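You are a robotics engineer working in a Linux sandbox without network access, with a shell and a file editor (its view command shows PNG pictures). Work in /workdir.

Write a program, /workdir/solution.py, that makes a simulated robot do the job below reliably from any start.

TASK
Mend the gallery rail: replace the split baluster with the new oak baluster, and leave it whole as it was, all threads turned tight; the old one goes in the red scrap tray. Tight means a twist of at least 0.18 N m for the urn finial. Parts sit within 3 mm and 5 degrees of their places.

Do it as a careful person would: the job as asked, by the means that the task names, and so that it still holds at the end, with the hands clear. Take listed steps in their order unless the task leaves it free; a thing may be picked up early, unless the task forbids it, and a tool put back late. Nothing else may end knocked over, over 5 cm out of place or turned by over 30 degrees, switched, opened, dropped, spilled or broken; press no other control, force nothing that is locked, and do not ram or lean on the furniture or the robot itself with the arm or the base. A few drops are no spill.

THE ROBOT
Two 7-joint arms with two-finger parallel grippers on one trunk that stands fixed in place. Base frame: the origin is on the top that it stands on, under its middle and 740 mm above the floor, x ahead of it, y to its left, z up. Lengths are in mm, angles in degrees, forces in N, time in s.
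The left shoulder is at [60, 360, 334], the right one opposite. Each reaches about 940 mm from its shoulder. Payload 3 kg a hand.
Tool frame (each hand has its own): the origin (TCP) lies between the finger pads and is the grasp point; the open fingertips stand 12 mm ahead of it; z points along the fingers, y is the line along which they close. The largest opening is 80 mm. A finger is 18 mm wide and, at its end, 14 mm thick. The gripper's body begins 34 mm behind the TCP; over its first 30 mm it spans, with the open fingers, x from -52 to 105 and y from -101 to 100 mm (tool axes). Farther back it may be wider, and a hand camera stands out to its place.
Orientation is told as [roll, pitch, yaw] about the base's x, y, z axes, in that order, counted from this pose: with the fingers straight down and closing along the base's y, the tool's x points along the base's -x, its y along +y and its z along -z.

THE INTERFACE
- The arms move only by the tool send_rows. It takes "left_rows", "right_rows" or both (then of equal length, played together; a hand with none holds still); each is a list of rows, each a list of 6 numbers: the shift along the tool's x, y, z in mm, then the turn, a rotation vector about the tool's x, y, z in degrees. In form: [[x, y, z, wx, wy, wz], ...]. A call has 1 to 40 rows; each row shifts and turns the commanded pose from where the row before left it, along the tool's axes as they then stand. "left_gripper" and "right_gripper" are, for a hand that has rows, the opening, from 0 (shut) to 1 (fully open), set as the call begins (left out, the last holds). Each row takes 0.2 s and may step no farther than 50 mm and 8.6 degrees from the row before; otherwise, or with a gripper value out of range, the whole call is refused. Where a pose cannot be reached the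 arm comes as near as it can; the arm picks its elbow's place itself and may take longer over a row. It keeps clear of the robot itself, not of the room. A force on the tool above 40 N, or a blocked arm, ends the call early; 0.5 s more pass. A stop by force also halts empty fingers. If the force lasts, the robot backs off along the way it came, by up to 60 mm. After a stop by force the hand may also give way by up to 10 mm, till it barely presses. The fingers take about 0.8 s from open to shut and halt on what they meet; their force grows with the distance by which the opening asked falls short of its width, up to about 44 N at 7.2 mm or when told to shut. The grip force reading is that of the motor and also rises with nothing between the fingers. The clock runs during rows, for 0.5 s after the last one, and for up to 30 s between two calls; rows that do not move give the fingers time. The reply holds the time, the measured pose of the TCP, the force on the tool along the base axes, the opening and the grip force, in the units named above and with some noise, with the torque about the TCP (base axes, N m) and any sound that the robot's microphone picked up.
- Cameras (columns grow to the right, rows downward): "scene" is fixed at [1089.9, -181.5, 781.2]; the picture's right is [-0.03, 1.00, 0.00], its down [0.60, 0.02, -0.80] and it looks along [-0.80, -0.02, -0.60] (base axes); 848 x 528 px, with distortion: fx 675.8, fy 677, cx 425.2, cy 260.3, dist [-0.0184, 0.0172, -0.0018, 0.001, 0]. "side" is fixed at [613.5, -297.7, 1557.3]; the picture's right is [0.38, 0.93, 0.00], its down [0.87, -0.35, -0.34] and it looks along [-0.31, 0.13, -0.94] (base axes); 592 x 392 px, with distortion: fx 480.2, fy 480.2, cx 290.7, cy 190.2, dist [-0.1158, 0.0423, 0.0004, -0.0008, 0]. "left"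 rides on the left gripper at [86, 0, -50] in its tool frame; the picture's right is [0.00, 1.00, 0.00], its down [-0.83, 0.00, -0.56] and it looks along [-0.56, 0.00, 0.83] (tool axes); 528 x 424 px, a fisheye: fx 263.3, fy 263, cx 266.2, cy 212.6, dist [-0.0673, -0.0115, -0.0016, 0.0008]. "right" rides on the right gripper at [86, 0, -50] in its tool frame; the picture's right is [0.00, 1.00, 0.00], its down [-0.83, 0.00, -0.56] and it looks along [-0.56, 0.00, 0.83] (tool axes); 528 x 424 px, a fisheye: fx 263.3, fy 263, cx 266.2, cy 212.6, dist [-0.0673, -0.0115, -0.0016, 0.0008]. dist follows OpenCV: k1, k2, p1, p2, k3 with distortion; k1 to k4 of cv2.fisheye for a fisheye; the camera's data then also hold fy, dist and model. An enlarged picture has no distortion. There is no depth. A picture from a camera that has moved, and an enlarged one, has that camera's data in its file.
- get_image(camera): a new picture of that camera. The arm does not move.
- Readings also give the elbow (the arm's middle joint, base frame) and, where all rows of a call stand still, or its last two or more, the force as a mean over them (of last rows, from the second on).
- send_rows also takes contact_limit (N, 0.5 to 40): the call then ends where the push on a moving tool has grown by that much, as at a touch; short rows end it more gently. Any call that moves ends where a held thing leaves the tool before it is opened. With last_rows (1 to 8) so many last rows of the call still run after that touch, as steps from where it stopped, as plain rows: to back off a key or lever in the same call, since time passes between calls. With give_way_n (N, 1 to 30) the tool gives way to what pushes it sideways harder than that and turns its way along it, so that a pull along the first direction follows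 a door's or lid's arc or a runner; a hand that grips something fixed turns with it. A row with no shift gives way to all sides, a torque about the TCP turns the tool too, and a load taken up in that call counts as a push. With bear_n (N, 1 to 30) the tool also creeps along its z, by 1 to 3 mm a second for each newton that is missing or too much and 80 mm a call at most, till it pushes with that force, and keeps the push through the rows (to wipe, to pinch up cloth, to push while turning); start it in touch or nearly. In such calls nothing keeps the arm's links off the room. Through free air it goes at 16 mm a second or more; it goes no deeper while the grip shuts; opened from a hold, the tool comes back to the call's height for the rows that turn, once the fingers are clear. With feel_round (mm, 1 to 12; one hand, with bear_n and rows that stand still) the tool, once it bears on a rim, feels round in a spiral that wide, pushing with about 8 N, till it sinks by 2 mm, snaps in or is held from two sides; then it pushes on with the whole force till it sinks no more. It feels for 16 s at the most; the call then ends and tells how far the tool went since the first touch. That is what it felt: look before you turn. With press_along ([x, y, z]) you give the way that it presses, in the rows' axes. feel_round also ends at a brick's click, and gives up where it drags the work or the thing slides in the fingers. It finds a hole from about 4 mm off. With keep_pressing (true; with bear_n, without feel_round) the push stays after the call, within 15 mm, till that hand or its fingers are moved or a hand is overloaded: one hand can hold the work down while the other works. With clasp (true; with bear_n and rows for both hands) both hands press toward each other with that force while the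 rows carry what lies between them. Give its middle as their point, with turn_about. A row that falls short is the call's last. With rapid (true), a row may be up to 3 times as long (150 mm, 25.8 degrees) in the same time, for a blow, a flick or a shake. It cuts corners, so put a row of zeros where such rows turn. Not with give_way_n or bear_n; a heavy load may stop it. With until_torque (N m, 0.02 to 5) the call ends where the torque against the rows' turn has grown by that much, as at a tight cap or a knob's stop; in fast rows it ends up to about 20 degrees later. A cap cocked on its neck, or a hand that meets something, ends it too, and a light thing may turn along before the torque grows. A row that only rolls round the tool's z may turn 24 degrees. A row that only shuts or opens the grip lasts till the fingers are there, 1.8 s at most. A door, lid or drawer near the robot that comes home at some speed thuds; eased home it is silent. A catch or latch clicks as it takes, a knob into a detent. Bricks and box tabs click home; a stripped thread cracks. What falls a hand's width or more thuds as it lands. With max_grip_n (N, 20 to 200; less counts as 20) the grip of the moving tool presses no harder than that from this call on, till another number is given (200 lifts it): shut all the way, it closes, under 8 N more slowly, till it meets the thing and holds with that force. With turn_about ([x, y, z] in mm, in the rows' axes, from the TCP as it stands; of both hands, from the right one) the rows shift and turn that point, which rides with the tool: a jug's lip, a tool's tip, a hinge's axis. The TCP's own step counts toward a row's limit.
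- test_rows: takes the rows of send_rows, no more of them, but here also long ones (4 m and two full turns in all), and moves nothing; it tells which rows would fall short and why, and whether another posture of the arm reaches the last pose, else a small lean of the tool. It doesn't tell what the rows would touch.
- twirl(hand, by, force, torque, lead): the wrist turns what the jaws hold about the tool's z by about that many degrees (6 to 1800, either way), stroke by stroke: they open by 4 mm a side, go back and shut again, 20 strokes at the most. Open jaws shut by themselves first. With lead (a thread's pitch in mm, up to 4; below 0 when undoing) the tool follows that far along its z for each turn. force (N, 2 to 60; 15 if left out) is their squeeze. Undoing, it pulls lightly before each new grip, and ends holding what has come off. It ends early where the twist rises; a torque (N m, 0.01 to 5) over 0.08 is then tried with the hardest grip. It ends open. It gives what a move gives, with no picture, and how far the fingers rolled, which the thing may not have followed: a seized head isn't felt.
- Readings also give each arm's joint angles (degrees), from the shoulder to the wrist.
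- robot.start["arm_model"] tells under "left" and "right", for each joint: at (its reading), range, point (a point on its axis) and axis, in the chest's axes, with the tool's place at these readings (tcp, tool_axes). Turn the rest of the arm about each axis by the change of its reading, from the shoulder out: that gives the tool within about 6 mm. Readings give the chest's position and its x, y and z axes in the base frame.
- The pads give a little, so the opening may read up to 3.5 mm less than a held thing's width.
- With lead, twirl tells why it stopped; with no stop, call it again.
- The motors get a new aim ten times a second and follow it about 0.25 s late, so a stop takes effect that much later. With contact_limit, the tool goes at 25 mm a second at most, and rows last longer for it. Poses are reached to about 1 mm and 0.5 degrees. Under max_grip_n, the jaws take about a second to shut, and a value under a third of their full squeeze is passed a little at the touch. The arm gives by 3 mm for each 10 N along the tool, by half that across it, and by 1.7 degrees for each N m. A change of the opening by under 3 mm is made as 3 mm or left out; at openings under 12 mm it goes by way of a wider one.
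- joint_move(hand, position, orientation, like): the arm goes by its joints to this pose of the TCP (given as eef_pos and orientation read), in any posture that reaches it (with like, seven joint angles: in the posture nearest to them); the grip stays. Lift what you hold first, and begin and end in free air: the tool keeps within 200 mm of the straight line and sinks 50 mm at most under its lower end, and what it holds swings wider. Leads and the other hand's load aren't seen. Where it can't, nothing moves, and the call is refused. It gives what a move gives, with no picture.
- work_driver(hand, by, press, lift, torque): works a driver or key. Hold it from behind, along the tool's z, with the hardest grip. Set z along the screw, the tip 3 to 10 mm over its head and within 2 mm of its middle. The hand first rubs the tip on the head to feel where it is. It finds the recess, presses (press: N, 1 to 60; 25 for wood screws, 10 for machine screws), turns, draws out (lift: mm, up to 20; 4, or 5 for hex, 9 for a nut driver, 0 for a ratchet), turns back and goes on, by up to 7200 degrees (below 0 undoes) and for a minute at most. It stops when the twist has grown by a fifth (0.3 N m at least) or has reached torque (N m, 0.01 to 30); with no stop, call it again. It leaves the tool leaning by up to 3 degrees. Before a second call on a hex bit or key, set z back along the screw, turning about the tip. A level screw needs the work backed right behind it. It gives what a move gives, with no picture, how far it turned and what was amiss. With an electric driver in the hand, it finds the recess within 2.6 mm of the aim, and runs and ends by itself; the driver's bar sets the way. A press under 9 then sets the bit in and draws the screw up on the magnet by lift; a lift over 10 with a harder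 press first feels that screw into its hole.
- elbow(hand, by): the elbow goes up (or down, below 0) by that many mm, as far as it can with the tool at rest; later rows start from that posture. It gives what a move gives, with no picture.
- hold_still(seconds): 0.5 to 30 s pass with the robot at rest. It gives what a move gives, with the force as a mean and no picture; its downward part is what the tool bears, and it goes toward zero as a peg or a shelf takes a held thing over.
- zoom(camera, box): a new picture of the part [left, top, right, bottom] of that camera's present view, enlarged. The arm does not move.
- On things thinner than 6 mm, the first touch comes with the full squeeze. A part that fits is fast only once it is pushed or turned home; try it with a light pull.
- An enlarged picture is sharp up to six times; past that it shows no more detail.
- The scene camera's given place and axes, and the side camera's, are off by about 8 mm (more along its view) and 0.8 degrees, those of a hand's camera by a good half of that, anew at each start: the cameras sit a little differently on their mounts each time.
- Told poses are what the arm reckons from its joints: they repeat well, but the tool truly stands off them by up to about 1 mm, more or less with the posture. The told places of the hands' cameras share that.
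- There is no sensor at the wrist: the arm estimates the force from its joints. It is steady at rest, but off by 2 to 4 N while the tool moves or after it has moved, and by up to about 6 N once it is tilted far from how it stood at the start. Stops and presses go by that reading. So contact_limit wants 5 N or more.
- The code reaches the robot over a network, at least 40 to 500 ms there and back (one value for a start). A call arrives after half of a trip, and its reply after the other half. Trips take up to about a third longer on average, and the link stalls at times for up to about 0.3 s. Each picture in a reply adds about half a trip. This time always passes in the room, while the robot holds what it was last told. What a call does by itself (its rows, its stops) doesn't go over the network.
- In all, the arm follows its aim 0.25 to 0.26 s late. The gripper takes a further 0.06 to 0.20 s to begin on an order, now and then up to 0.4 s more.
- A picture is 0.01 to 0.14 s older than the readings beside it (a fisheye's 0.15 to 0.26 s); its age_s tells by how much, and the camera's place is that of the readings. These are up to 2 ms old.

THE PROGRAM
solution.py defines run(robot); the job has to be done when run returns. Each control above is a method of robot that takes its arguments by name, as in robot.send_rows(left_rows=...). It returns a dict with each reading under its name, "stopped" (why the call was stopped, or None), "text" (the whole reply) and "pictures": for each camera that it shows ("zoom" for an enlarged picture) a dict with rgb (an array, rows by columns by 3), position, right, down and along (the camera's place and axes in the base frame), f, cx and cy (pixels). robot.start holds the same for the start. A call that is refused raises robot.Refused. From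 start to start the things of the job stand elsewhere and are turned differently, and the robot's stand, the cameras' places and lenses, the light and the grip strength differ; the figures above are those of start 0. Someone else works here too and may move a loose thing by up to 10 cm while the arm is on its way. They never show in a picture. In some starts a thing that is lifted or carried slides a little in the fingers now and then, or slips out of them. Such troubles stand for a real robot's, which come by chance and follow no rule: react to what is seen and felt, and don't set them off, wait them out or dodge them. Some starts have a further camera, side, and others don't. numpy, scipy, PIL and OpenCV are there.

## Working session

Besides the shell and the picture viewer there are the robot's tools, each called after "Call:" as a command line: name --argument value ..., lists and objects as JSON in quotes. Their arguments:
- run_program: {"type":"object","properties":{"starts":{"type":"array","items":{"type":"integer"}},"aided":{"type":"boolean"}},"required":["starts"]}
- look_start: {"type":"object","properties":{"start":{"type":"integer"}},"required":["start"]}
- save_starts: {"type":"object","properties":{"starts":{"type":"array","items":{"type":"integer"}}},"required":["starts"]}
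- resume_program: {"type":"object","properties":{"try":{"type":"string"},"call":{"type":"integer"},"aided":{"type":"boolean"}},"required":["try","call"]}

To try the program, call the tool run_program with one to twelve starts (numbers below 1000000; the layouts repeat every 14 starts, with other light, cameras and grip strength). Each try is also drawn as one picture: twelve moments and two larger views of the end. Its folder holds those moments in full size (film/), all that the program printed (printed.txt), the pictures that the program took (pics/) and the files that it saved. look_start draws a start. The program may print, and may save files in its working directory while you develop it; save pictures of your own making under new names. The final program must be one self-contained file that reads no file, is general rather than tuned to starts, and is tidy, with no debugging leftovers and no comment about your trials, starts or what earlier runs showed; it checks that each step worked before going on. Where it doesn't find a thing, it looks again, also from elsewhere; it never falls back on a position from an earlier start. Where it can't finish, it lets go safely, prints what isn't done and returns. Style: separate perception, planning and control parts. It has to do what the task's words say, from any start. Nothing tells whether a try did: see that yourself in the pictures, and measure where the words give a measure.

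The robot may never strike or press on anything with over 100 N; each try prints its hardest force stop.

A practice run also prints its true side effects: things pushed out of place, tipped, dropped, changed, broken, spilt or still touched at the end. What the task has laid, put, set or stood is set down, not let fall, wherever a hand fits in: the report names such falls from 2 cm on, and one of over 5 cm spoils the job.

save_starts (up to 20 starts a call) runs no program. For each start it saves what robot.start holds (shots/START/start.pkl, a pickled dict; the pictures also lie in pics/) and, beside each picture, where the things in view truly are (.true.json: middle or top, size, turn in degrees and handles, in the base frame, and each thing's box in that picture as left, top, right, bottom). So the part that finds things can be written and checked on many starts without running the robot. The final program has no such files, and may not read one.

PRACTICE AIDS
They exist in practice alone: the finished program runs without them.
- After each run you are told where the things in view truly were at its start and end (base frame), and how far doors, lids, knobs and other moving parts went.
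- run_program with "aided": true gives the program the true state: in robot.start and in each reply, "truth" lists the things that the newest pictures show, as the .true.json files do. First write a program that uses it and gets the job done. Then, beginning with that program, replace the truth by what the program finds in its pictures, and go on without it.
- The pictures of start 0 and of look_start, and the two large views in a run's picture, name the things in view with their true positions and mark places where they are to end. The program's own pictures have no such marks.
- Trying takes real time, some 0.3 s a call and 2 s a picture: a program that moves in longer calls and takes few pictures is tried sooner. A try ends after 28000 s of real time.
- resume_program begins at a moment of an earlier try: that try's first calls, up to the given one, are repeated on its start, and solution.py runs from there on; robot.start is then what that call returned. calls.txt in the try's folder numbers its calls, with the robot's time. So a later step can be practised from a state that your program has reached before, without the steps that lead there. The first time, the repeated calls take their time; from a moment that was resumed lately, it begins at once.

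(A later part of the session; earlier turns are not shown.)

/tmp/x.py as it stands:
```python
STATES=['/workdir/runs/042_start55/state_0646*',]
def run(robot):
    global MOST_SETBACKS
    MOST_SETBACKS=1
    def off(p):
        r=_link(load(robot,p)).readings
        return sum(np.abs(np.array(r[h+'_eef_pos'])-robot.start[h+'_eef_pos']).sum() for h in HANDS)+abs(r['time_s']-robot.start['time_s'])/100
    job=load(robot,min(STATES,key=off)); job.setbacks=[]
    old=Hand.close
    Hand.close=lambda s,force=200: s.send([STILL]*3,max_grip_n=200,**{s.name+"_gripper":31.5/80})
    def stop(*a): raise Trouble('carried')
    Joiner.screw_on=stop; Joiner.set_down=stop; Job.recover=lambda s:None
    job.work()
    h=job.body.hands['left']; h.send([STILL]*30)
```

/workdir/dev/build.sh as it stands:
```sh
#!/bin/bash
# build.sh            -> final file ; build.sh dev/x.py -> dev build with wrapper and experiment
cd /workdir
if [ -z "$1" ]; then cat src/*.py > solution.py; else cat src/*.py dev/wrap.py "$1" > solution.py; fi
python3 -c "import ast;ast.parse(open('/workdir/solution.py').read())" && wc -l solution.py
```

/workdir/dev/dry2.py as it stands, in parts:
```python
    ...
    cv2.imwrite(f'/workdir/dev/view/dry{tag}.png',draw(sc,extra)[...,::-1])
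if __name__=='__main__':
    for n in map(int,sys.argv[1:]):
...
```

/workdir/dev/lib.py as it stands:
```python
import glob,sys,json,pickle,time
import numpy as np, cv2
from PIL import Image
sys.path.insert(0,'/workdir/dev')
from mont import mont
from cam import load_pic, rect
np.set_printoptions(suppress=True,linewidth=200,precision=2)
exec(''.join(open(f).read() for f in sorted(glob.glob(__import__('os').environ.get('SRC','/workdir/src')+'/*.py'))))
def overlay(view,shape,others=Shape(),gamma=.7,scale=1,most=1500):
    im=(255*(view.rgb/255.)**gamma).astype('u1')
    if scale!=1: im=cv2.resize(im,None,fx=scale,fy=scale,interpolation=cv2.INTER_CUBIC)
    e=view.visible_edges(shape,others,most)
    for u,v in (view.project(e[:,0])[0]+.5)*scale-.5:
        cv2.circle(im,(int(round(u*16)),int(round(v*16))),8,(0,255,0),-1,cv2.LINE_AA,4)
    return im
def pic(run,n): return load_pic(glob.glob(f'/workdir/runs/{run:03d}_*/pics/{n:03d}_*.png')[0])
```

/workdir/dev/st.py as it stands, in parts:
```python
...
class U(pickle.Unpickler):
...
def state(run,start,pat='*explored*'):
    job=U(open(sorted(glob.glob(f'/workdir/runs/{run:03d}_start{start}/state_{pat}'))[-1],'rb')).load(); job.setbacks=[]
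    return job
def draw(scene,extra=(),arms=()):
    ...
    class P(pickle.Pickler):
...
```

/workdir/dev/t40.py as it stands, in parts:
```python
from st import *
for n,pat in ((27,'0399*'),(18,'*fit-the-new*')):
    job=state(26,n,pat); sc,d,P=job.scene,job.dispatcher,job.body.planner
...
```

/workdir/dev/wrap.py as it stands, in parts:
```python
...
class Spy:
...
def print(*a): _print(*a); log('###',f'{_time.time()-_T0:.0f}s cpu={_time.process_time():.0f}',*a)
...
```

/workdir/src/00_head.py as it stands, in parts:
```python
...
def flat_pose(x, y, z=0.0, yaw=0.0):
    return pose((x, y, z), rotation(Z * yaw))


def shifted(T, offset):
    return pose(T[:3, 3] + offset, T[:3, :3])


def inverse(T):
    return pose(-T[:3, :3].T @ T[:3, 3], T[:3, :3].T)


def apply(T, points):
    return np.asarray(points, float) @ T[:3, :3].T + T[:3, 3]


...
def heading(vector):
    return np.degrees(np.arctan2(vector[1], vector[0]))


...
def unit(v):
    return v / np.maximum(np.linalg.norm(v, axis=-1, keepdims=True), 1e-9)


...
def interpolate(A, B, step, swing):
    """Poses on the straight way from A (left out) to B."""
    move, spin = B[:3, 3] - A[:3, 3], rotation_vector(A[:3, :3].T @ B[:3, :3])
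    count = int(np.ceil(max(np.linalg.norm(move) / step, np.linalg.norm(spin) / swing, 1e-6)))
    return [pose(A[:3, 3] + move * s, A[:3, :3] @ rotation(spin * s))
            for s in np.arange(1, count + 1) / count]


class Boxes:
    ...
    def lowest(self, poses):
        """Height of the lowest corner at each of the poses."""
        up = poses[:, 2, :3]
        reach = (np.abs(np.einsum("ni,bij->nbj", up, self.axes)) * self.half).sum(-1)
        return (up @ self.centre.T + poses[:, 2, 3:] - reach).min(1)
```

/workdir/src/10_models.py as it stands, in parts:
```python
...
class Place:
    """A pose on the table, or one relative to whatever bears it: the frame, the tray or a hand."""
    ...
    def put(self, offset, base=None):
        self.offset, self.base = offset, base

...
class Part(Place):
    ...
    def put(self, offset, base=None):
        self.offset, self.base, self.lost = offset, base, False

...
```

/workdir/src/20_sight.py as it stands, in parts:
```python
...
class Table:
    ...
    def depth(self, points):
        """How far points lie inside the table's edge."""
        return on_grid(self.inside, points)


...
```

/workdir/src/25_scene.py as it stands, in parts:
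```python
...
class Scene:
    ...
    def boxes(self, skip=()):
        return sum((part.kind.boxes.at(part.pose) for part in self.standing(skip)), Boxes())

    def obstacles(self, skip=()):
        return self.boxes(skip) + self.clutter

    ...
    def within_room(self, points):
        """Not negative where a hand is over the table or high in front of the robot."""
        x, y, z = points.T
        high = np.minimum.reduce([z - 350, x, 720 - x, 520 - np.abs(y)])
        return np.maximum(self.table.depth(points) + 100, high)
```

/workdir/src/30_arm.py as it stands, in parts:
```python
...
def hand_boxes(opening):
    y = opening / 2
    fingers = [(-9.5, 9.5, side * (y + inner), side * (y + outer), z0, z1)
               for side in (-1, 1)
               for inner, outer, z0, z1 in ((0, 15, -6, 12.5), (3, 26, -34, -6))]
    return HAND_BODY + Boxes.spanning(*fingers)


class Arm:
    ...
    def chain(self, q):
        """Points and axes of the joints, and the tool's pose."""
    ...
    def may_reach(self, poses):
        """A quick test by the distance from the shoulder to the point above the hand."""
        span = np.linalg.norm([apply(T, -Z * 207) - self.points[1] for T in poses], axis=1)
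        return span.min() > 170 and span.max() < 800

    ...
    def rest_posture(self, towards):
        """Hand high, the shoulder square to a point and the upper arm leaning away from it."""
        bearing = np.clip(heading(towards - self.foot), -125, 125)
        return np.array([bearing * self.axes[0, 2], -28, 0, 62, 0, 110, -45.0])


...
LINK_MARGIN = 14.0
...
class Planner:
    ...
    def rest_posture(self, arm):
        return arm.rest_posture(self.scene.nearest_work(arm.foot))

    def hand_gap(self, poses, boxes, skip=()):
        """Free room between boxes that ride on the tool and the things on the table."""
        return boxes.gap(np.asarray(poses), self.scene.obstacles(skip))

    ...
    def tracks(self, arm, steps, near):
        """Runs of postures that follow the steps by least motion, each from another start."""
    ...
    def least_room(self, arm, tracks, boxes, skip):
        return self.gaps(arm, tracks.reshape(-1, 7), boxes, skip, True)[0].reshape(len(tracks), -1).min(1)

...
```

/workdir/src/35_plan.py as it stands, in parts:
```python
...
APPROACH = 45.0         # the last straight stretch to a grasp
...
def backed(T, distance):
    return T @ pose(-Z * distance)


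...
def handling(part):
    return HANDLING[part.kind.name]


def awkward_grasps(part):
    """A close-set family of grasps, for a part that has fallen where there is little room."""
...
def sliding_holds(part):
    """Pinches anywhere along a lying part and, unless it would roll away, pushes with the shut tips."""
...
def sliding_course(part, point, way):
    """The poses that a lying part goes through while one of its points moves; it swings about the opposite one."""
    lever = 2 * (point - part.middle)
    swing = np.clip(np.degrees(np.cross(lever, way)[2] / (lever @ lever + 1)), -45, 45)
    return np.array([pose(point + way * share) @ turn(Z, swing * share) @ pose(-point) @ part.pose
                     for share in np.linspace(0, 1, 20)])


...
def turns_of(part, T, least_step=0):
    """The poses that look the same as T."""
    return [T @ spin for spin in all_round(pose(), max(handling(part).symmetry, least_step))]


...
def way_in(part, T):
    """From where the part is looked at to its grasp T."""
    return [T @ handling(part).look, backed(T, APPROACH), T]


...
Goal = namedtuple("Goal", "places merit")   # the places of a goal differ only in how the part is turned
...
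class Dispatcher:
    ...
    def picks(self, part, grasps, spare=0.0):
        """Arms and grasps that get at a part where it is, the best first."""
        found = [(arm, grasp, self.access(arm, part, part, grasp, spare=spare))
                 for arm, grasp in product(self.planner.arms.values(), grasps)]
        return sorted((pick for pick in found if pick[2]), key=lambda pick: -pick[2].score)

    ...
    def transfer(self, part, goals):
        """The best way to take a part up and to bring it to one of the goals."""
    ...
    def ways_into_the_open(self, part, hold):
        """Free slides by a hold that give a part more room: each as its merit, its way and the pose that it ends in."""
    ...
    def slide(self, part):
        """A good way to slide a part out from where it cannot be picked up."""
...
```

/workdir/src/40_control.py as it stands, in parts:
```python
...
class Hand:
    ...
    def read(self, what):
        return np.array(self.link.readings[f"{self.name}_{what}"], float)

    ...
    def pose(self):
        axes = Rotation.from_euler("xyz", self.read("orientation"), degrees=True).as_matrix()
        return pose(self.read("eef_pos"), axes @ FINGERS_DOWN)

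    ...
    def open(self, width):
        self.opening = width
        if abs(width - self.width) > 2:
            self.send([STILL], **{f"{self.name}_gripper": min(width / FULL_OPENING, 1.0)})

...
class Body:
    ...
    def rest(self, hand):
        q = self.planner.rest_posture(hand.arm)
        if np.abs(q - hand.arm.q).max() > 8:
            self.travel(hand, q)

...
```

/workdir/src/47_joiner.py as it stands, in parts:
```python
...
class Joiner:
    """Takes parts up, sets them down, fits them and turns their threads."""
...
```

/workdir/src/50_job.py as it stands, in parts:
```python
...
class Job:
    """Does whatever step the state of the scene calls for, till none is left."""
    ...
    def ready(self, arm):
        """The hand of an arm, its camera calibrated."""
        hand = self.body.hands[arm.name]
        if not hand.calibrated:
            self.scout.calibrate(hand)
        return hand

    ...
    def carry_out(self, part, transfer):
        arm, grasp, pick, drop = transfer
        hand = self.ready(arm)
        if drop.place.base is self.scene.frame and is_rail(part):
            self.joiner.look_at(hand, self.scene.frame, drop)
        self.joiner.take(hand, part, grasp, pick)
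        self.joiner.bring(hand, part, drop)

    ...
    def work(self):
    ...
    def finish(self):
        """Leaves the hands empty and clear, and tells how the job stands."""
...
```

```bash
cd /workdir; cat src/25_scene.py; sed -n 150,336p src/30_arm.py
```

```text
# =============================================================================
# Perception: what is known of the scene
# =============================================================================

CLUTTER_HEIGHT, LOW_CLUTTER_HEIGHT = 280.0, 170.0


def boxes_over(mask, height, strip=10):
    """Boxes on the table that cover a mask, strip by strip."""
    spans = []
    for column in range(0, mask.shape[1] - strip, strip):
        for rows, in ndimage.find_objects(ndimage.label(mask[:, column:column + strip].any(1))[0]):
            columns = column + np.flatnonzero(mask[rows, column:column + strip].any(0))
            low, high = GRID[rows.start, columns[0]], GRID[rows.stop - 1, columns[-1]]
            spans.append((low[0], high[0], low[1], high[1], 0, height))
    return Boxes.spanning(*spans)


class Scene:
    """The parts of the job, the table, and whatever else stands on it."""

    def __init__(self, feet):
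        self.table = Table(feet)
        self.clutter = Boxes.spanning((-500, 950, -800, 800, 0, CLUTTER_HEIGHT))
        self.frame = Part("gallery base", FRAME_KIND)
        self.balusters = [Part("baluster", BALUSTER_KIND, flat_pose(x, 0, BALUSTER_SEAT)) for x in MORTISES]
        self.sub_rail = Part("sub rail", SUB_RAIL_KIND, flat_pose(0, 0, POST_TOP))
        self.top_rail = Part("top rail", TOP_RAIL_KIND, flat_pose(0, 0, TOP_RAIL_SEAT))
        self.finials = [Part("finial", FINIAL_KIND, flat_pose(x, 0, FINIAL_SEAT)) for x in STUDS]
        self.new = Part("new baluster", BALUSTER_KIND)
        self.tray = Part("scrap tray", TRAY_KIND)
        self.split = None
        self.parts = [self.frame, *self.balusters, self.sub_rail, self.top_rail, *self.finials, self.new, self.tray]
        for part in self.parts:
            if part.seat is not None:
                part.put(part.seat, self.frame)

    def seated(self):
        return [part for part in self.parts if part.base is self.frame]

    def loose(self):
        return [part for part in self.parts if part.base is None and part.offset is not None]

    def standing(self, skip=()):
        """The parts with a known place, apart from those in a hand."""
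        seated = self.seated() if self.frame.offset is not None else []
        return [part for part in self.loose() + seated if part not in skip]

    def lying_on(self, part):
        """What has to come off before this part can be taken."""
        if part.base is not self.frame:
            return []
        return [other for other in self.seated() if other.seat[2, 3] > part.seat[2, 3]]

    def stacked(self, part):
        """The places for the sub rail on the top rail, while that lies flat on the table."""
        below = self.top_rail
        if part is not self.sub_rail or below.base or below.lost or not np.allclose(below.pose[2], [0, 0, 1, 0], atol=1):
            return []
        return [Place(flat_pose(0, 0, FINIAL_SEAT - TOP_RAIL_SEAT, yaw), below) for yaw in (0, 180)]

    def in_tray(self, baluster):
        """Whether both its ends lie inside the tray and under its rim."""
        ends = apply(inverse(self.tray.pose) @ baluster.pose, [Z * 0, Z * 142])
        return baluster.base is None and (np.abs(ends) < [90, 60, 28]).all()

    def assembly(self, skip=()):
        """The frame with all that sits in it, as one shape."""
        return sum((part.kind.shape.at(part.offset) for part in self.seated() if part not in skip), FRAME)

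    def screens(self, skip=()):
        """The parts as obstacles to the view. The tray is open, so it hides nothing."""
        return sum((part.kind.shape.blank().at(part.pose) for part in self.standing(skip) if part is not self.tray),
                   Shape())

    def doubtful_seats(self):
        """The lost parts as obstacles to the view in their seats, into which they may have fallen back."""
        return sum((part.kind.shape.blank().at(self.frame.pose @ part.seat)
                    for part in self.parts if part.lost and part.seat is not None), Shape())

    def boxes(self, skip=()):
        return sum((part.kind.boxes.at(part.pose) for part in self.standing(skip)), Boxes())

    def obstacles(self, skip=()):
        return self.boxes(skip) + self.clutter

    def footprint(self, parts):
        """Distance of each grid cell from these parts, seen from above."""
        mask = np.zeros(GRID.shape[:2], np.uint8)
        for part in parts:
            boxes = part.kind.boxes.at(part.pose)
            corners = boxes.centre[:, None] + (boxes.half[:, None] * CORNERS) @ boxes.axes.transpose(0, 2, 1)
            cells = np.rint((corners.reshape(-1, 3) - GRID[0, 0])[:, 1::-1] / CELL).astype(np.int32)
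            cv2.fillConvexPoly(mask, cv2.convexHull(cells), 1)
        return ndimage.distance_transform_edt(mask == 0) * CELL if mask.any() else np.full(mask.shape, 1000.0)

    def mark_clutter(self):
        """Takes every patch of the table that is neither bare nor explained for an obstacle.

        The assembly card leans away from the gallery, so it is low on that side.
        """
        table, near_parts = self.table, self.footprint(self.standing())
        near_robot = (table.from_feet < 150) | (np.linalg.norm(GRID, axis=-1) < 100)
        unknown = ~table.bare & (table.inside > 10) & (near_parts > 70) & ~near_robot
        unknown, low = ndimage.binary_opening(unknown, iterations=3), self.footprint([self.frame]) < 130
        table.bare |= (near_parts < 30) & (table.inside > 0) & ~near_robot
        self.clutter = boxes_over(unknown & low, LOW_CLUTTER_HEIGHT) + boxes_over(unknown & ~low, CLUTTER_HEIGHT)

    def nearest_work(self, foot):
        """The end of the gallery that lies nearest to an arm's foot."""
        if self.frame.offset is None:
            return X * 250
        ends = apply(self.frame.pose, [X * x for x in STUDS])
        return ends[np.argmin(np.linalg.norm(ends - foot, axis=1))]

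    def within_room(self, points):
        """Not negative where a hand is over the table or high in front of the robot."""
        x, y, z = points.T
        high = np.minimum.reduce([z - 350, x, 720 - x, 520 - np.abs(y)])
        return np.maximum(self.table.depth(points) + 100, high)

    def gaps(self, arm, q, boxes, skip=(), other_rests=False):
        """Free room round the links, and round the hand, in each posture. It counts less near a refused one."""
        centres, radii, tool = arm.spheres(q)
        other = self.other(arm)
        fixed, fixed_radii = (np.concatenate(pair) for pair in zip(
            MAST, other.hull(self.rest_posture(other) if other_rests else other.q)))
        moving, r = centres[:, FIXED_SPHERES:], radii[FIXED_SPHERES:]
        trunk, trunk_radii = centres[:, :TRUNK_SPHERES], radii[:TRUNK_SPHERES]
        wrist, wrist_radii = centres[:, WRIST_SPHERES:], radii[WRIST_SPHERES:]
        square = (moving ** 2).sum(-1)[..., None] + (fixed ** 2).sum(-1) - 2 * moving @ fixed.T
        link = np.minimum.reduce([
            (np.sqrt(np.maximum(square, 0)) - r[:, None] - fixed_radii).min((1, 2)),
            (np.linalg.norm(wrist[:, :, None] - trunk[:, None], axis=-1)
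             - wrist_radii[:, None] - trunk_radii).min((1, 2)),
            (wrist[..., 2] - wrist_radii).min(1)])
        if len(arm.refused):
            alike = np.abs((tool[:, None] - arm.tool_at(arm.refused)) * [80, 80, 80, 1]).max((2, 3)) < 25
            link -= 7 * (alike.sum(1) + (np.abs(np.atleast_2d(q)[:, None] - arm.refused)[..., :6].max(2) < 10).sum(1))
        solids = self.scene.obstacles(skip)
        if len(solids.half):
            link = np.minimum(link, (solids.distance(wrist[:, 2:]) - wrist_radii[2:, None]).min((1, 2)))
        near = np.concatenate([centres[:, :WRIST_SPHERES], np.broadcast_to(fixed, (len(tool),) + fixed.shape)], 1)
        near = (near - tool[:, None, :3, 3]) @ tool[:, :3, :3]
        room = boxes.distance(near) - np.r_[radii[:WRIST_SPHERES], fixed_radii][:, None]
        return np.minimum(link, room.min((1, 2))), boxes.gap(tool, solids)

    def reaches(self, arm, path, opening, skip=(), margin=4.0, near=None, load=Boxes(), loaded_from=0,
                spare=0.0, lenience=0.0):
        """Runs of postures along a path that the tool follows on straight lines, the best first.

        The load is in the hand from that pose of the path on. The links keep that much spare room;
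        the load may come nearer to the robot than they do, by the lenience.
        """
        boxes = hand_boxes(opening)
        if boxes.lowest(np.array(path)).min() < 0.5 or not arm.may_reach(path):
            return []
        legs = [[path[0]]] + [interpolate(a, b, 45, 15) for a, b in zip(path, path[1:])]
        steps, marks = np.concatenate(legs), np.cumsum([len(leg) for leg in legs]) - 1
        hand_room = self.hand_gap(steps, boxes, skip).min()
        if hand_room < margin or self.scene.within_room(steps[:, :3, 3]).min() < 0:
            return []
        near = arm.q if near is None else near
        track = self.tracks(arm, steps, near)
        if not len(track):
            return []
        room = self.least_room(arm, track, boxes, skip)
        if len(load.half):
            room = np.minimum(room, self.least_room(arm, track[:, marks[loaded_from]:], load, skip) + lenience)
        elbow = arm.chain(track[:, -1])[0][:, 3, 2]
        score = (np.interp(room, [0, LINK_MARGIN, 26, 45], [-9, -2, -0.4, 0]) + np.minimum(arm.slack(track).min(1), 15) / 15
                 + min(hand_room, 20) / 20 + np.minimum(elbow, 600) / 200 - np.abs(track[:, 0] - near).mean(1) / 150 - 5)
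        return [Reach(track[i, marks], score[i]) for i in np.argsort(-score)
                if room[i] >= max(margin, LINK_MARGIN + spare) and elbow[i] > 400 + 2 * spare]

    def tracks(self, arm, steps, near):
        """Runs of postures that follow the steps by least motion, each from another start."""
        seeds = self.random.uniform([-60, -70, -90, 60, -120, 0, -200], [60, 70, 90, 170, 120, 150, 110], (60, 7))
        seeds[:, 0] += heading(steps[0][:3, 3] - arm.foot) * arm.axes[0, 2]
        q, reached = arm.solve(steps[0], np.r_[[near], np.clip(seeds, arm.low, arm.high)], 25)
        track = q[reached][:, None]
        for T in steps[1:]:
            if len(track):
                q, reached = arm.solve(T, track[:, -1], 8)
                reached &= np.abs(q - track[:, -1]).max(1) < 30
                track = np.concatenate([track, q[:, None]], 1)[reached]
        return track[(arm.slack(track) > JOINT_MARGIN).all(1)]

    def least_room(self, arm, tracks, boxes, skip):
        return self.gaps(arm, tracks.reshape(-1, 7), boxes, skip, True)[0].reshape(len(tracks), -1).min(1)

    def roll_ranges(self, arm, postures, opening, skip):
        """How far the tool can roll, backwards and forwards, from each of several postures at one pose."""
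        T, boxes, ends = arm.tool_at(postures[0])[0], hand_boxes(opening), np.zeros((len(postures), 2))
        for side, step in enumerate((-6, 6)):
            q, index, roll = np.array(postures), np.arange(len(postures)), 0
            while len(q) and abs(roll) < 150:
                roll += step
                q, reached = arm.solve(T @ turn(Z, roll), q, 6)
                link, hand = self.gaps(arm, q, boxes, skip, True)
                going = reached & (arm.slack(q) > 2 * JOINT_MARGIN) & (link > LINK_MARGIN) & (hand > 4)
                q, index = q[going], index[going]
                ends[index, side] = roll
        return ends

    def route(self, arm, start, goal, opening, load=Boxes(), skip=(), other_rests=False, attempts=2500):
        """Postures between which the arm can move straight by its joints, the last being the goal.

        Only close to an end may the hand have as little room as it has there.
        A load stays low, over the table and about as upright as at the ends.
        """
        boxes, places = hand_boxes(opening) + load, arm.tool_at([start, goal])[:, :3, 3]

        def measures(q):
            link, hand = self.gaps(arm, q, boxes, skip, other_rests)
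            points, _, tool = arm.chain(q)
            under_way = np.linalg.norm(tool[:, None, :3, 3] - places, axis=2).min(1) > 60
            rows = [link, hand, np.where(under_way, hand, np.inf), boxes.lowest(tool), points[:, 3, 2],
                    self.scene.within_room(tool[:, :3, 3])]
            if len(load.half):
                rows += [self.scene.table.depth(tool[:, :3, 3]), -tool[:, 2, 2] * 100, -tool[:, 2, 3]]
            return np.transpose(rows)

        ends = measures(np.array([start, goal])).min(0)
        wanted = np.array([TRAVEL_MARGIN, TRAVEL_MARGIN, 20, 70, 450, 0, 40, 85, -380][:len(ends)])
        least = np.minimum(wanted, ends - np.array([1, 1, 0, 5, 30, 20, 10, 12, 40][:len(ends)]))

        def free(a, b, ease=0):
            count = int(np.abs(b - a).max() / 2) + 2
            return (measures(np.linspace(a, b, count)) >= least - ease).all()

        if free(start, goal):
            return [goal]
        known = sorted(([start, *trail[::sense], goal] for trail in arm.trails for sense in (1, -1)), key=arm.length)
        way = (next((way for way in known if all(free(a, b, 5) for a, b in zip(way, way[1:]))), None)
               or self.search(arm, start, goal, free, len(load.half) > 0, attempts))
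        for _ in range(40):
            i, j = np.sort(self.random.choice(len(way) - 1, 2, replace=len(way) < 3))
            a, b = (way[k] + self.random.uniform() * (way[k + 1] - way[k]) for k in (i, j))
            if i < j and free(a, b):
                way = way[:i + 1] + [a, b] + way[j + 1:]
        short = [way[0]]
        while len(way) > 1:
            way = way[next((j for j in range(len(way) - 1, 1, -1) if free(way[0], way[j])), 1):]
            short.append(way[0])
        arm.trails.append(short)
        return short[1:]

    def steadied(self, arm, way, opening, load):
        """The same way in short steps, with the fingers kept straight down as far as there is room for that."""
        boxes, steps = hand_boxes(opening) + load, []
        for a, b in zip([arm.q, *way], way):
            count = int(max(arm.length([a, b]) / CARRY_STEP, np.abs(b - a).max() / 20)) + 1
            steps += list(np.linspace(a, b, count + 1)[1:])
        righted = 0.0
        for index, q in enumerate(steps[:-1]):
            T, least = arm.tool_at(q)[0], min(*self.gaps(arm, q, boxes), TRAVEL_MARGIN) - 4
            tilt = angle_between(T[:3, 2], -Z)
            for righted in np.linspace(min(tilt, righted + 8), 0, 5):
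                level = pose(T[:3, 3], rotation(unit(np.cross(T[:3, 2], -Z)) * righted) @ T[:3, :3])
                (better,), (reached,) = arm.solve(level, q, 10)
                if (reached and np.abs(better - q).max() < 30 and arm.slack(better) > JOINT_MARGIN
                        and min(self.gaps(arm, better, boxes)) > least):
                    steps[index] = better
                    break
        return steps

    def carrying(self, arm, q, like):
        """A posture near q that holds a load low, and tilted as in the posture like."""
        T, model = arm.tool_at([q, like])
        axes = rotation(Z * (heading(T[:3, 1]) - heading(model[:3, 1]))) @ model[:3, :3]
        return arm.solve(pose((*T[:2, 3], self.random.uniform(150, 350)), axes), q, 10)[0][0]

    def search(self, arm, start, goal, free, loaded, attempts):
        """Grows a tree of free moves from each end until the two meet."""
        trees = [([start], [None]), ([goal], [None])]

        def grow(tree, target):
            nodes, parents = tree
            index = int(np.argmin(np.linalg.norm(np.array(nodes) - target, axis=1)))
            for _ in range(8):
                gap = np.linalg.norm(target - nodes[index])
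                step = nodes[index] + (target - nodes[index]) * min(1, 20 / max(gap, 1e-9))
                if not free(nodes[index], step):
                    break
                nodes.append(step)
                parents.append(index)
                index = len(nodes) - 1
                if gap <= 20:
                    return index, True
            return index, False

        def branch(tree, index):
            return [] if index is None else branch(tree, tree[1][index]) + [tree[0][index]]

        for attempt in range(attempts):
            this, that = trees[attempt % 2], trees[1 - attempt % 2]
            middle = start + (goal - start) * self.random.uniform()
            target = np.clip(middle + self.random.normal(0, 15 + attempt / 25, 7), arm.low + 2, arm.high - 2)
            if loaded:
                target = self.carrying(arm, target, (start, goal)[attempt % 2])
            tip, _ = grow(this, target)
            joint, met = grow(that, this[0][tip])
            if met:
                way = branch(this, tip) + branch(that, joint)[-2::-1]
                return way[::-1] if attempt % 2 else way
        raise NoWay("no free way for the arm")
```

```bash
cd /workdir; cat > dev/x14.py <<'E'
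def bring_near(job,part,yaw,gaps):
    sc,d=job.scene,job.dispatcher; rest=part.kind.restings[-1]; half={'finial':27,'baluster':11}[part.kind.name]
    for gap in gaps:
     for side in sorted((1,-1),key=lambda s:-(sc.frame.pose[:3,1]*s)[0]):
      for x in (0,-60,60,-120,120):
        spot=sc.frame.pose@flat_pose(x,side*(34+half+gap),0,yaw); spot[2,3]=0; spot=flat_pose(*spot[:2,3],0,heading(spot[:3,0]))
        if part.kind.boxes.gap((spot@rest.pose)[None],sc.obstacles([part]))[0]<20 or sc.table.depth(spot[:3,3])<90: continue
        try: t=d.transfer(part,[Goal([Place(T) for r in part.kind.restings if r.size==rest.size for T in turns_of(part,spot@r.pose,60)],0)])
        except Trouble: continue
        print('SCENARIO',part.name,x,side,gap); job.carry_out(part,t); return side,gap
    return None,None
def baluster_scenario(job,part):
    sc,d=job.scene,job.dispatcher
    side,gap=bring_near(job,part,0,(70,95,120))
    if side is None: return
    to=-side*unit(sc.frame.pose[:3,1]*[1,1,0])
    for left in (26,34,45):
        def ways(part,hold):
            if hold.opening==0 and hold.directions[0]@to>0.95 and np.linalg.norm(hold.point-part.middle)<20:
                yield 0,to*(gap-left+8),sliding_course(part,hold.point,to*(gap-left))[-1]
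        d.ways_into_the_open=ways
        try: g=d.slide(part)
        except Trouble: continue
        finally: del d.ways_into_the_open
        print('  shove to',left); job.joiner.slide(job.ready(g.arm),part,g); return
def finial_scenario(job,part):
    side,gap=bring_near(job,part,45,(25,40,60))
    if side is None: return
    g=job.dispatcher.slide(part); job.joiner.slide(job.ready(g.arm),part,g)
_jslide=Joiner.slide
def _js(s,hand,part,g):
    print('  SLIDE',part.name,hand.name,'opening',g.opening,'way',g.way,'from',part.middle,'expected',apply(g.outcome,part.kind.boxes.centre.mean(0))); _jslide(s,hand,part,g)
Joiner.slide=_js
def run(robot):
    global MOST_SETBACKS
    MOST_SETBACKS=16
    job=Job(Spy(robot)); sc=job.scene; todo={'fit the new baluster':lambda j:baluster_scenario(j,sc.new),'fit the finial':lambda j:finial_scenario(j,next(f for f in sc.finials if f.base is None))}
    old=Job.next_step
    def nxt(self):
        s=old(self)
        if s and s[0] in todo:
            a=todo.pop(s[0])
            return ('scenario',lambda:a(self))
        return s
    Job.next_step=nxt
    job.work(); job.finish()
E
dev/build.sh dev/x14.py
cat > /tmp/dry14.py <<'E'
from st import *
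src=open('/workdir/dev/x14.py').read().split('_jslide=')[0]; exec(src)
for run,start in [(30,s) for s in range(28,35)]+[(31,s) for s in (35,36,38,39,40,41)]:
    j=state(run,start,'*fit-the-new*'); sc=j.scene; P=j.body.planner; d=j.dispatcher
    for a in P.arms.values(): a.q=P.rest_posture(a)
    j.carry_out=lambda part,t: part.put(t.drop.place.pose)
    j.ready=lambda arm:arm
    j.joiner.slide=lambda h,part,g: part.put(g.outcome)
    t0=time.process_time(); print('--',start); part=sc.new; baluster_scenario(j,part)
    plain=handling(part).grasps+handling(part).spare_grasps
    r='plain' if d.picks(part,plain) else 'awkward' if d.picks(part,plain+awkward_grasps(part),-8) else 'NONE'
    if r=='NONE':
        try: g=d.slide(part); r+=f' slide {g.opening} {g.way}'
        except Trouble: r+=' stuck'
    print('  ',r,'%.0fs'%(time.process_time()-t0),flush=True)
E
cd dev; OMP_NUM_THREADS=1 PYTHONPATH=.:$PYTHONPATH timeout 570 python3 /tmp/dry14.py
```

```text
2626 solution.py
-- 28
SCENARIO new baluster 0 -1 70
  shove to 34
   plain 14s
-- 29
SCENARIO new baluster 0 -1 70
  shove to 26
   NONE stuck 9s
-- 30
SCENARIO new baluster -60 1 70
  shove to 45
   NONE slide 41 [-39.49 -45.17   0.  ] 62s
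-- 31
SCENARIO new baluster -60 1 70
  shove to 34
   NONE stuck 71s
-- 32
SCENARIO new baluster 0 -1 70
  shove to 26
   NONE stuck 7s
-- 33
SCENARIO new baluster 0 -1 70
  shove to 34
   plain 6s
-- 34
SCENARIO new baluster 0 -1 70
  shove to 26
   NONE stuck 6s
-- 35
SCENARIO new baluster 0 -1 70
  shove to 26
   NONE stuck 6s
-- 36
   plain 14s
-- 38
SCENARIO new baluster 0 -1 70
  shove to 26
   NONE stuck 9s
-- 39
   plain 77s
-- 40
SCENARIO new baluster -120 -1 70
  shove to 26
   NONE slide 0 [-75.   -66.15   0.  ] 10s
-- 41
SCENARIO new baluster 0 -1 70
   plain 8s
```

```bash
cd /workdir; grep -n "def dragging_poses" -A14 /tmp/src_bak7/35_plan.py; grep -n "def ways_into_the_open" -A42 /tmp/src_bak7/35_plan.py; grep -n "def drag" -A22 /tmp/src_bak7/47_joiner.py; grep -n "def hand_boxes" -B14 -A16 src/30_arm.py; sed -n 1,214p src/10_models.py | grep -n "BOXES\|_KIND\|Kind\|MORTISES\|STUDS\|^BASE\|^POST\|^BALUSTER\|^FINIAL" 
```

```text
304:    def ways_into_the_open(self, part):
305-        """Free shifts of a part along the table that give it more room, each with its merit, the best first."""
306-        boxes, room, found = part.kind.boxes, self.free_room(part), []
307-        corners, level = apply(part.pose, boxes.centre[-1] + boxes.half[-1] * CORNERS), level_with(part, part.pose)
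308-        for bearing, length in product(range(0, 360, 15 if part.kind is FINIAL_KIND else 180), range(40, 300, 50)):
309-            way = level[:3, :3] @ rotation(Z * bearing) @ X * length
310-            gaps = boxes.gap(np.array([shifted(part.pose, step) for step in np.linspace(0, way, 20)]), self.scene.obstacles([part]))
311-            before, after = on_grid(room, corners).mean(), on_grid(room, corners + way).mean()
312-            if gaps.min() > min(gaps[0], 3) - 4 and after > before + 8 and self.scene.table.depth(corners + way).min() > 40:
313-                found.append((way, min(after, 30) / 20 - length / 200))
314-        return sorted(found, key=lambda option: -option[1])
315-
316-    def slide(self, part):
317-        """A good way to slide a part out from where it cannot be picked up."""
318-        pinched, found = part.kind is FINIAL_KIND, []
319-        opening = 66 * pinched
320-
321-        def reach(arm, path, skip):
322-            return self.planner.reaches(arm, path, opening, skip, 1.5, spare=-8)[:1]
323-
324-        for way, merit in self.ways_into_the_open(part)[:20]:
325-            for arm, T in product(self.planner.arms.values(), sliding_poses(part, way)):
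326-                path = way_in(part, T) + [shifted(T, way), backed(shifted(T, way), APPROACH)]
327-                found += [Slide(arm, inverse(part.pose) @ T, opening, Access(part, postures, score + merit, None), way)
328-                          for postures, score in reach(arm, path, [part]) if pinched or reach(arm, path[:3], [])]
329-            if len(found) > 10:
330-                break
331-        if not found:
332-            raise Trouble(f"no way to get at the {part.name}")
333-        return max(found, key=lambda slide: slide.pick.score + self.planner.random.uniform())
5-# =============================================================================
6-
7-FULL_OPENING = 80.0
8-HAND_BODY = Boxes.spanning((-22, 22, -101, 101, -60, -34), (-32, 32, -101, 101, -112, -60),
9-                           (-52, -20, -20, 20, -80, -40), (66, 106, -20, 20, -76, -36),
10-                           (30, 80, -8, 8, -108, -58))
11-MAST = (np.array([[-15 - 0.2 * (z - 100), 0, z] for z in range(100, 900, 30)]
12-                 + [[x, 0, 75] for x in (-70, -25, 15, 45)] + [[0, 0, 15], [-130, 0, 930]], float),
13-        np.array([29.0] * 27 + [36] * 4 + [55, 140]))
14-FIXED_SPHERES = 4     # an arm's first spheres never move
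15-TRUNK_SPHERES = 12    # foot, shoulder and upper arm, which its own wrist can meet
16-WRIST_SPHERES = 21    # the spheres from here on belong to the wrist
17-
18-
19:def hand_boxes(opening):
20-    y = opening / 2
21-    fingers = [(-9.5, 9.5, side * (y + inner), side * (y + outer), z0, z1)
22-               for side in (-1, 1)
23-               for inner, outer, z0, z1 in ((0, 15, -6, 12.5), (3, 26, -34, -6))]
24-    return HAND_BODY + Boxes.spanning(*fingers)
25-
26-
27-class Arm:
28-    """Kinematics and collision spheres of one arm, for many postures at once.
29-
30-    refused: postures to which the robot would not go; trails: roundabout ways that were found lately
31-    """
32-
33-    def __init__(self, name, model, chest):
34-        self.name = name
35-        self.home = np.array(model["at"])
114:MORTISES = (-112.0, -56.0, 0.0, 56.0, 112.0)
115:STUDS = (-168.0, 168.0)
116:BASE_TOP, POST_TOP, STUD_TOP = 30.0, 150.0, 189.0
117:BALUSTER_SEAT, TOP_RAIL_SEAT, FINIAL_SEAT = 19.0, 164.0, 182.0
123:POST_SECTION = [(20, -17), (20, 17), (17, 20), (-17, 20), (-20, 17), (-20, -17), (-17, -20), (17, -20)]
125:         + in_a_row(hole(rectangle(7.3, 7.3, BASE_TOP)), MORTISES)
126:         + in_a_row(loft([[(x, y, z) for x, y in POST_SECTION] for z in (BASE_TOP, POST_TOP)]) + STUD, STUDS))
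127:BALUSTER = (moulded(0, (5.4, 0), (7, 1.6), (7, 11)) + moulded(0, (11, 11), (11, 29), (9, 31.4))
131:HOLES = {"sub rail": in_a_row(hole(rectangle(7.3, 7.3, 14)), MORTISES) + in_a_row(hole(circle(3.55, 14)), STUDS),
132:         "top rail": in_a_row(hole(circle(3.55, 18)), STUDS)}
135:FINIAL = turned((14.9, 0), (14.9, 3.9), (7.7, 8.7), (8.6, 12.2), (11.85, 14.9), (15.9, 19.9), (17.45, 26.75),
141:Kind = namedtuple("Kind", "name shape boxes colour restings")
153:FRAME_KIND = Kind("frame", FRAME,
155:                                 *[(x - 20, x + 20, -20, 20, BASE_TOP, POST_TOP) for x in STUDS],
156:                                 *[(x - 3, x + 3, -3, 3, POST_TOP, STUD_TOP) for x in STUDS]),
158:BALUSTER_KIND = Kind("baluster", BALUSTER, Boxes.spanning((-11, 11, -11, 11, 11, 131), (-7, 7, -7, 7, 0, 142)),
160:SUB_RAIL_KIND = Kind("sub rail", SUB_RAIL, Boxes.spanning((-190, 190, -20, 20, 0, 14)),
162:TOP_RAIL_KIND = Kind("top rail", TOP_RAIL, Boxes.spanning((-197, 197, -25.5, 25.5, 0, 18)),
164:FINIAL_KIND = Kind("finial", FINIAL, Boxes.spanning((-17, 17, -17, 17, 0, 56)),
167:TRAY_KIND = Kind("tray", TRAY,
```

```bash
cd /workdir; grep -l "shove" runs/*/printed.txt | while read f; do echo "== $f"; grep -A12 "SCENARIO\|shove" $f | head -40 | cut -c1-150; done | head -120
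```

```text
== runs/036_start44/printed.txt
SCENARIO top rail 0 -1
  shove 95
Step: find the top rail
Step: fit the top rail
Step: scenario
Step: fit the finial
Step: fit the finial
Step: check the result
The gallery rail is mended.
== runs/036_start45/printed.txt
SCENARIO new baluster -60 1
  shove 60
Step: find the new baluster
Step: fit the new baluster
Setback: the new baluster needed a stopover
Step: fit the new baluster
Setback: the new baluster needed a stopover
Step: fit the new baluster
Setback: the new baluster needed a stopover
Step: fit the new baluster
Setback: the new baluster needed a stopover
Step: fit the new baluster
Setback: the new baluster needed a stopover
Step: fit the new baluster
== runs/036_start50/printed.txt
SCENARIO new baluster -120 -1
  shove 80
Step: find the new baluster
Step: fit the new baluster
Setback: the new baluster needed a stopover
Step: fit the new baluster
Step: fit the sub rail
Step: scenario
SCENARIO top rail 120 1
  shove 95
Step: find the top rail
Step: fit the top rail
Step: scenario
SCENARIO finial -60 -1
Setback: the left arm was stopped: stopped (left hand): the held thing left the tool; the commanded pose is now the measured one
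Step: find the finial
Step: fit the finial
Setback: the finial needed a stopover
Step: fit the finial
Setback: the finial needed a stopover
Step: fit the finial
Setback: the right hand was stopped: stopped in row 8 (right hand): the held thing left the tool; the commanded pose is now the measured one
Step: find the finial
Step: fit the finial
Setback: the finial needed a stopover
Step: fit the finial
== runs/036_start53/printed.txt
SCENARIO top rail 0 -1
  shove 60
Step: find the top rail
Step: fit the top rail
Step: scenario
Step: fit the finial
Step: fit the finial
Step: check the result
The gallery rail is mended.
== runs/037_start44/printed.txt
  shove 94.97072702896904 of 101.97072702896904 from [362.62 -27.96   9.02]
Traceback (most recent call last):
  File "solution.py", line 2547, in run
    print('  shove',far,'of',full,'from',part.middle); job.joiner.drag(job.ready(g.arm),part,g); break
                                                       ~~~~~~~~~~~~~~~^^^^^^^^^^^^^^^^^^^^^^^^^
  File "solution.py", line 2131, in drag
    hand.lower(raised(T, -4))
    ~~~~~~~~~~^^^^^^^^^^^^^^^
  File "solution.py", line 1544, in lower
    touched = self.line(target, step=2, contact_limit=6)
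  File "solution.py", line 1527, in line
    if self.send(rows, **options):
       ~~~~~~~~~^^^^^^^^^^^^^^^^^
  File "solution.py", line 1516, in send
    raise Trouble(f"the {self.name} hand was stopped: {stopped}")
<run_path>.Trouble: the left hand was stopped: stopped in row 6 (left hand): the force on the tool passed its limit at 40 N (the readings are from aft
== runs/038_start50/printed.txt
  shove 75.4191166256746 of 100.4191166256746 from [ 288.92 -203.35   11.  ]
Step: find the new baluster
   at [ 274.07 -189.6    10.99] 46.19195831177346
Step: fit the new baluster
Setback: the new baluster needed a stopover
   at [ 260. -230.   11.] 45.00000000000001
Step: fit the new baluster
```

```bash
cd /workdir/dev; sed -n 112,170p ../src/10_models.py; cat > /tmp/sf.py <<'E'
from st import *
from collections import Counter
def why_path(P,arm,path,opening,skip):
    boxes=hand_boxes(opening)
    if boxes.lowest(np.array(path)).min()<.5: return 'low'
    if not arm.may_reach(path): return 'far'
    legs=[[path[0]]]+[interpolate(a,b,45,15) for a,b in zip(path,path[1:])]; steps=np.concatenate(legs); marks=np.cumsum([len(l) for l in legs])-1
    h=P.hand_gap(steps,boxes,skip)
    if h.min()<1.5: return f'hand@{np.searchsorted(marks,np.argmax(h<1.5))}'
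    if P.scene.within_room(steps[:,:3,3]).min()<0: return 'room'
    tr=P.tracks(arm,steps,arm.q)
    if not len(tr): return 'notrack'
    g=P.least_room(arm,tr,boxes,skip); e=arm.chain(tr[:,-1])[0][:,3,2]
    return 'ok' if ((g>=LINK_MARGIN-8)&(e>384)).any() else 'link' if g.max()<LINK_MARGIN-8 else 'elbow'
if __name__=='__main__':
  for run,start,x,y in ((35,44,-20,-76),(31,38,-80,-88)):
    j=state(run,start,'*take-off-the-finial*'); sc=j.scene; P=j.body.planner; d=j.dispatcher
    for a in P.arms.values(): a.q=P.rest_posture(a)
    part=[f for f in sc.finials if f.base is sc.frame][0]; F=sc.frame.pose; L=inverse(F)
    for yaw in (0,90):
        T=flat_pose(*apply(F,(x,y,0))[:2],0,yaw)@part.kind.restings[-1].pose; part.put(T)
        c=Counter()
        for hold in sliding_holds(part):
            boxes=hand_boxes(hold.opening); free=hold.poses[(boxes.lowest(hold.poses)>.5)&(P.hand_gap(hold.poses,boxes)>1.5)]
            for m,way,out in list(d.ways_into_the_open(part,hold))[::3]:
                for arm,T in product(P.arms.values(),free):
                    c[arm.name[0]+' '+why_path(P,arm,way_in(part,T)+[shifted(T,way),backed(shifted(T,way),APPROACH)],hold.opening,[part])]+=1
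        print(start,yaw,dict(c))
    cv2.imwrite(f'/tmp/s{start}.png',draw(sc))
E
OMP_NUM_THREADS=1 PYTHONPATH=.:$PYTHONPATH python3 /tmp/sf.py; python3 -c "
import cv2,numpy as np
a=np.hstack([cv2.imread('/tmp/s44.png'),cv2.imread('/tmp/s38.png')]); print(a.shape); cv2.imwrite('/tmp/s.png',cv2.resize(a,None,fx=1600/a.shape[1],fy=1600/a.shape[1],interpolation=cv2.INTER_AREA))"
```

```text
MORTISES = (-112.0, -56.0, 0.0, 56.0, 112.0)
STUDS = (-168.0, 168.0)
BASE_TOP, POST_TOP, STUD_TOP = 30.0, 150.0, 189.0
BALUSTER_SEAT, TOP_RAIL_SEAT, FINIAL_SEAT = 19.0, 164.0, 182.0
TRAY_FLOOR = 4.0
THREAD_PITCH, THREAD_LENGTH = 1.0, 6.3
TABLE_SIZE, TABLE_TINT = (1200, 720), np.array([-0.35, -0.01])

STUD = turned((2.9, POST_TOP), (2.9, STUD_TOP - 0.9), (2.05, STUD_TOP))
POST_SECTION = [(20, -17), (20, 17), (17, 20), (-17, 20), (-20, 17), (-20, -17), (-17, -20), (17, -20)]
FRAME = (moulded(166, (33.9, 0), (33.9, 25.6), (30.1, BASE_TOP))
         + in_a_row(hole(rectangle(7.3, 7.3, BASE_TOP)), MORTISES)
         + in_a_row(loft([[(x, y, z) for x, y in POST_SECTION] for z in (BASE_TOP, POST_TOP)]) + STUD, STUDS))
BALUSTER = (moulded(0, (5.4, 0), (7, 1.6), (7, 11)) + moulded(0, (11, 11), (11, 29), (9, 31.4))
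            + turned((7.5, 31.4), (10, 33), (10, 35.5), (5.8, 39.1), (9, 44.3), (10.6, 52), (10.2, 60), (7.8, 73),
                     (6, 87.5), (5, 101), (8.6, 102.6), (8.6, 105.1), (6, 106.5), (8.4, 113))
            + moulded(0, (9, 113), (11, 115), (11, 131)) + moulded(0, (7, 131), (7, 140.4), (5.4, 142)))
HOLES = {"sub rail": in_a_row(hole(rectangle(7.3, 7.3, 14)), MORTISES) + in_a_row(hole(circle(3.55, 14)), STUDS),
         "top rail": in_a_row(hole(circle(3.55, 18)), STUDS)}
SUB_RAIL = moulded(170, (19.1, 0), (20, 0.9), (20, 13.1), (19.1, 14)) + HOLES["sub rail"]
TOP_RAIL = moulded(171.5, (23, 0), (25.55, 2.6), (25.6, 12), (23.3, 16.2), (20.6, 18)) + HOLES["top rail"]
FINIAL = turned((14.9, 0), (14.9, 3.9), (7.7, 8.7), (8.6, 12.2), (11.85, 14.9), (15.9, 19.9), (17.45, 26.75),
                (17.35, 33.9), (14.5, 37.7), (15.75, 39.95), (4.05, 48.15), (5.15, 51.9), (1.95, 55.9))
TRAY = moulded(30, (60, 0), (60, 30)) + hole(rectangle(86, 56, 30))

# A way to rest on a top: the length, width and height that the part then has, and its pose, centred and along x.
Resting = namedtuple("Resting", "size pose")
Kind = namedtuple("Kind", "name shape boxes colour restings")


def either_way(size, T):
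    return [Resting(size, T), Resting(size, turn(Z, 180) @ T)]


def resting_sizes(kind):
    """A kind's resting poses, by the size that it has in them."""
    return {size: [resting.pose for resting in kind.restings if resting.size == size] for size, _ in kind.restings}


FRAME_KIND = Kind("frame", FRAME,
                  Boxes.spanning((-200, 200, -34, 34, 0, BASE_TOP),
                                 *[(x - 20, x + 20, -20, 20, BASE_TOP, POST_TOP) for x in STUDS],
                                 *[(x - 3, x + 3, -3, 3, POST_TOP, STUD_TOP) for x in STUDS]),
                  "wood", [])
BALUSTER_KIND = Kind("baluster", BALUSTER, Boxes.spanning((-11, 11, -11, 11, 11, 131), (-7, 7, -7, 7, 0, 142)),
                     "wood", either_way((138, 18, 14), pose((-71, 0, 11), rotation(Y * 90))))
SUB_RAIL_KIND = Kind("sub rail", SUB_RAIL, Boxes.spanning((-190, 190, -20, 20, 0, 14)),
                     "wood", [Resting((380, 40, 10), pose())])
TOP_RAIL_KIND = Kind("top rail", TOP_RAIL, Boxes.spanning((-197, 197, -25.5, 25.5, 0, 18)),
                     "wood", [Resting((394, 51, 12), pose())])
FINIAL_KIND = Kind("finial", FINIAL, Boxes.spanning((-17, 17, -17, 17, 0, 56)),
                   "wood", [Resting((32, 32, 28), pose()),
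                            *either_way((50, 30, 18), pose((-28, 0, 17.4), rotation(Y * 90)))])
TRAY_KIND = Kind("tray", TRAY,
                 Boxes.spanning((-90, 90, -60, -56, 0, 30), (-90, 90, 56, 60, 0, 30),
                                (-90, -86, -60, 60, 0, 30), (86, 90, -60, 60, 0, 30)),
                 "red", [Resting((180, 120, 20), pose())])
44 0 {'l hand@0': 72, 'r hand@0': 72}
44 90 {'l hand@0': 20, 'r hand@0': 20}
38 0 {'l link': 25, 'l hand@0': 20, 'l hand@3': 31, 'r far': 30, 'r hand@3': 27, 'r link': 2, 'r notrack': 11, 'r hand@0': 6}
38 90 {'l hand@0': 30, 'l hand@3': 33, 'r far': 26, 'r hand@0': 24, 'l link': 9, 'l ok': 3, 'r hand@3': 22, 'r notrack': 3}
(580, 1280, 3)
```

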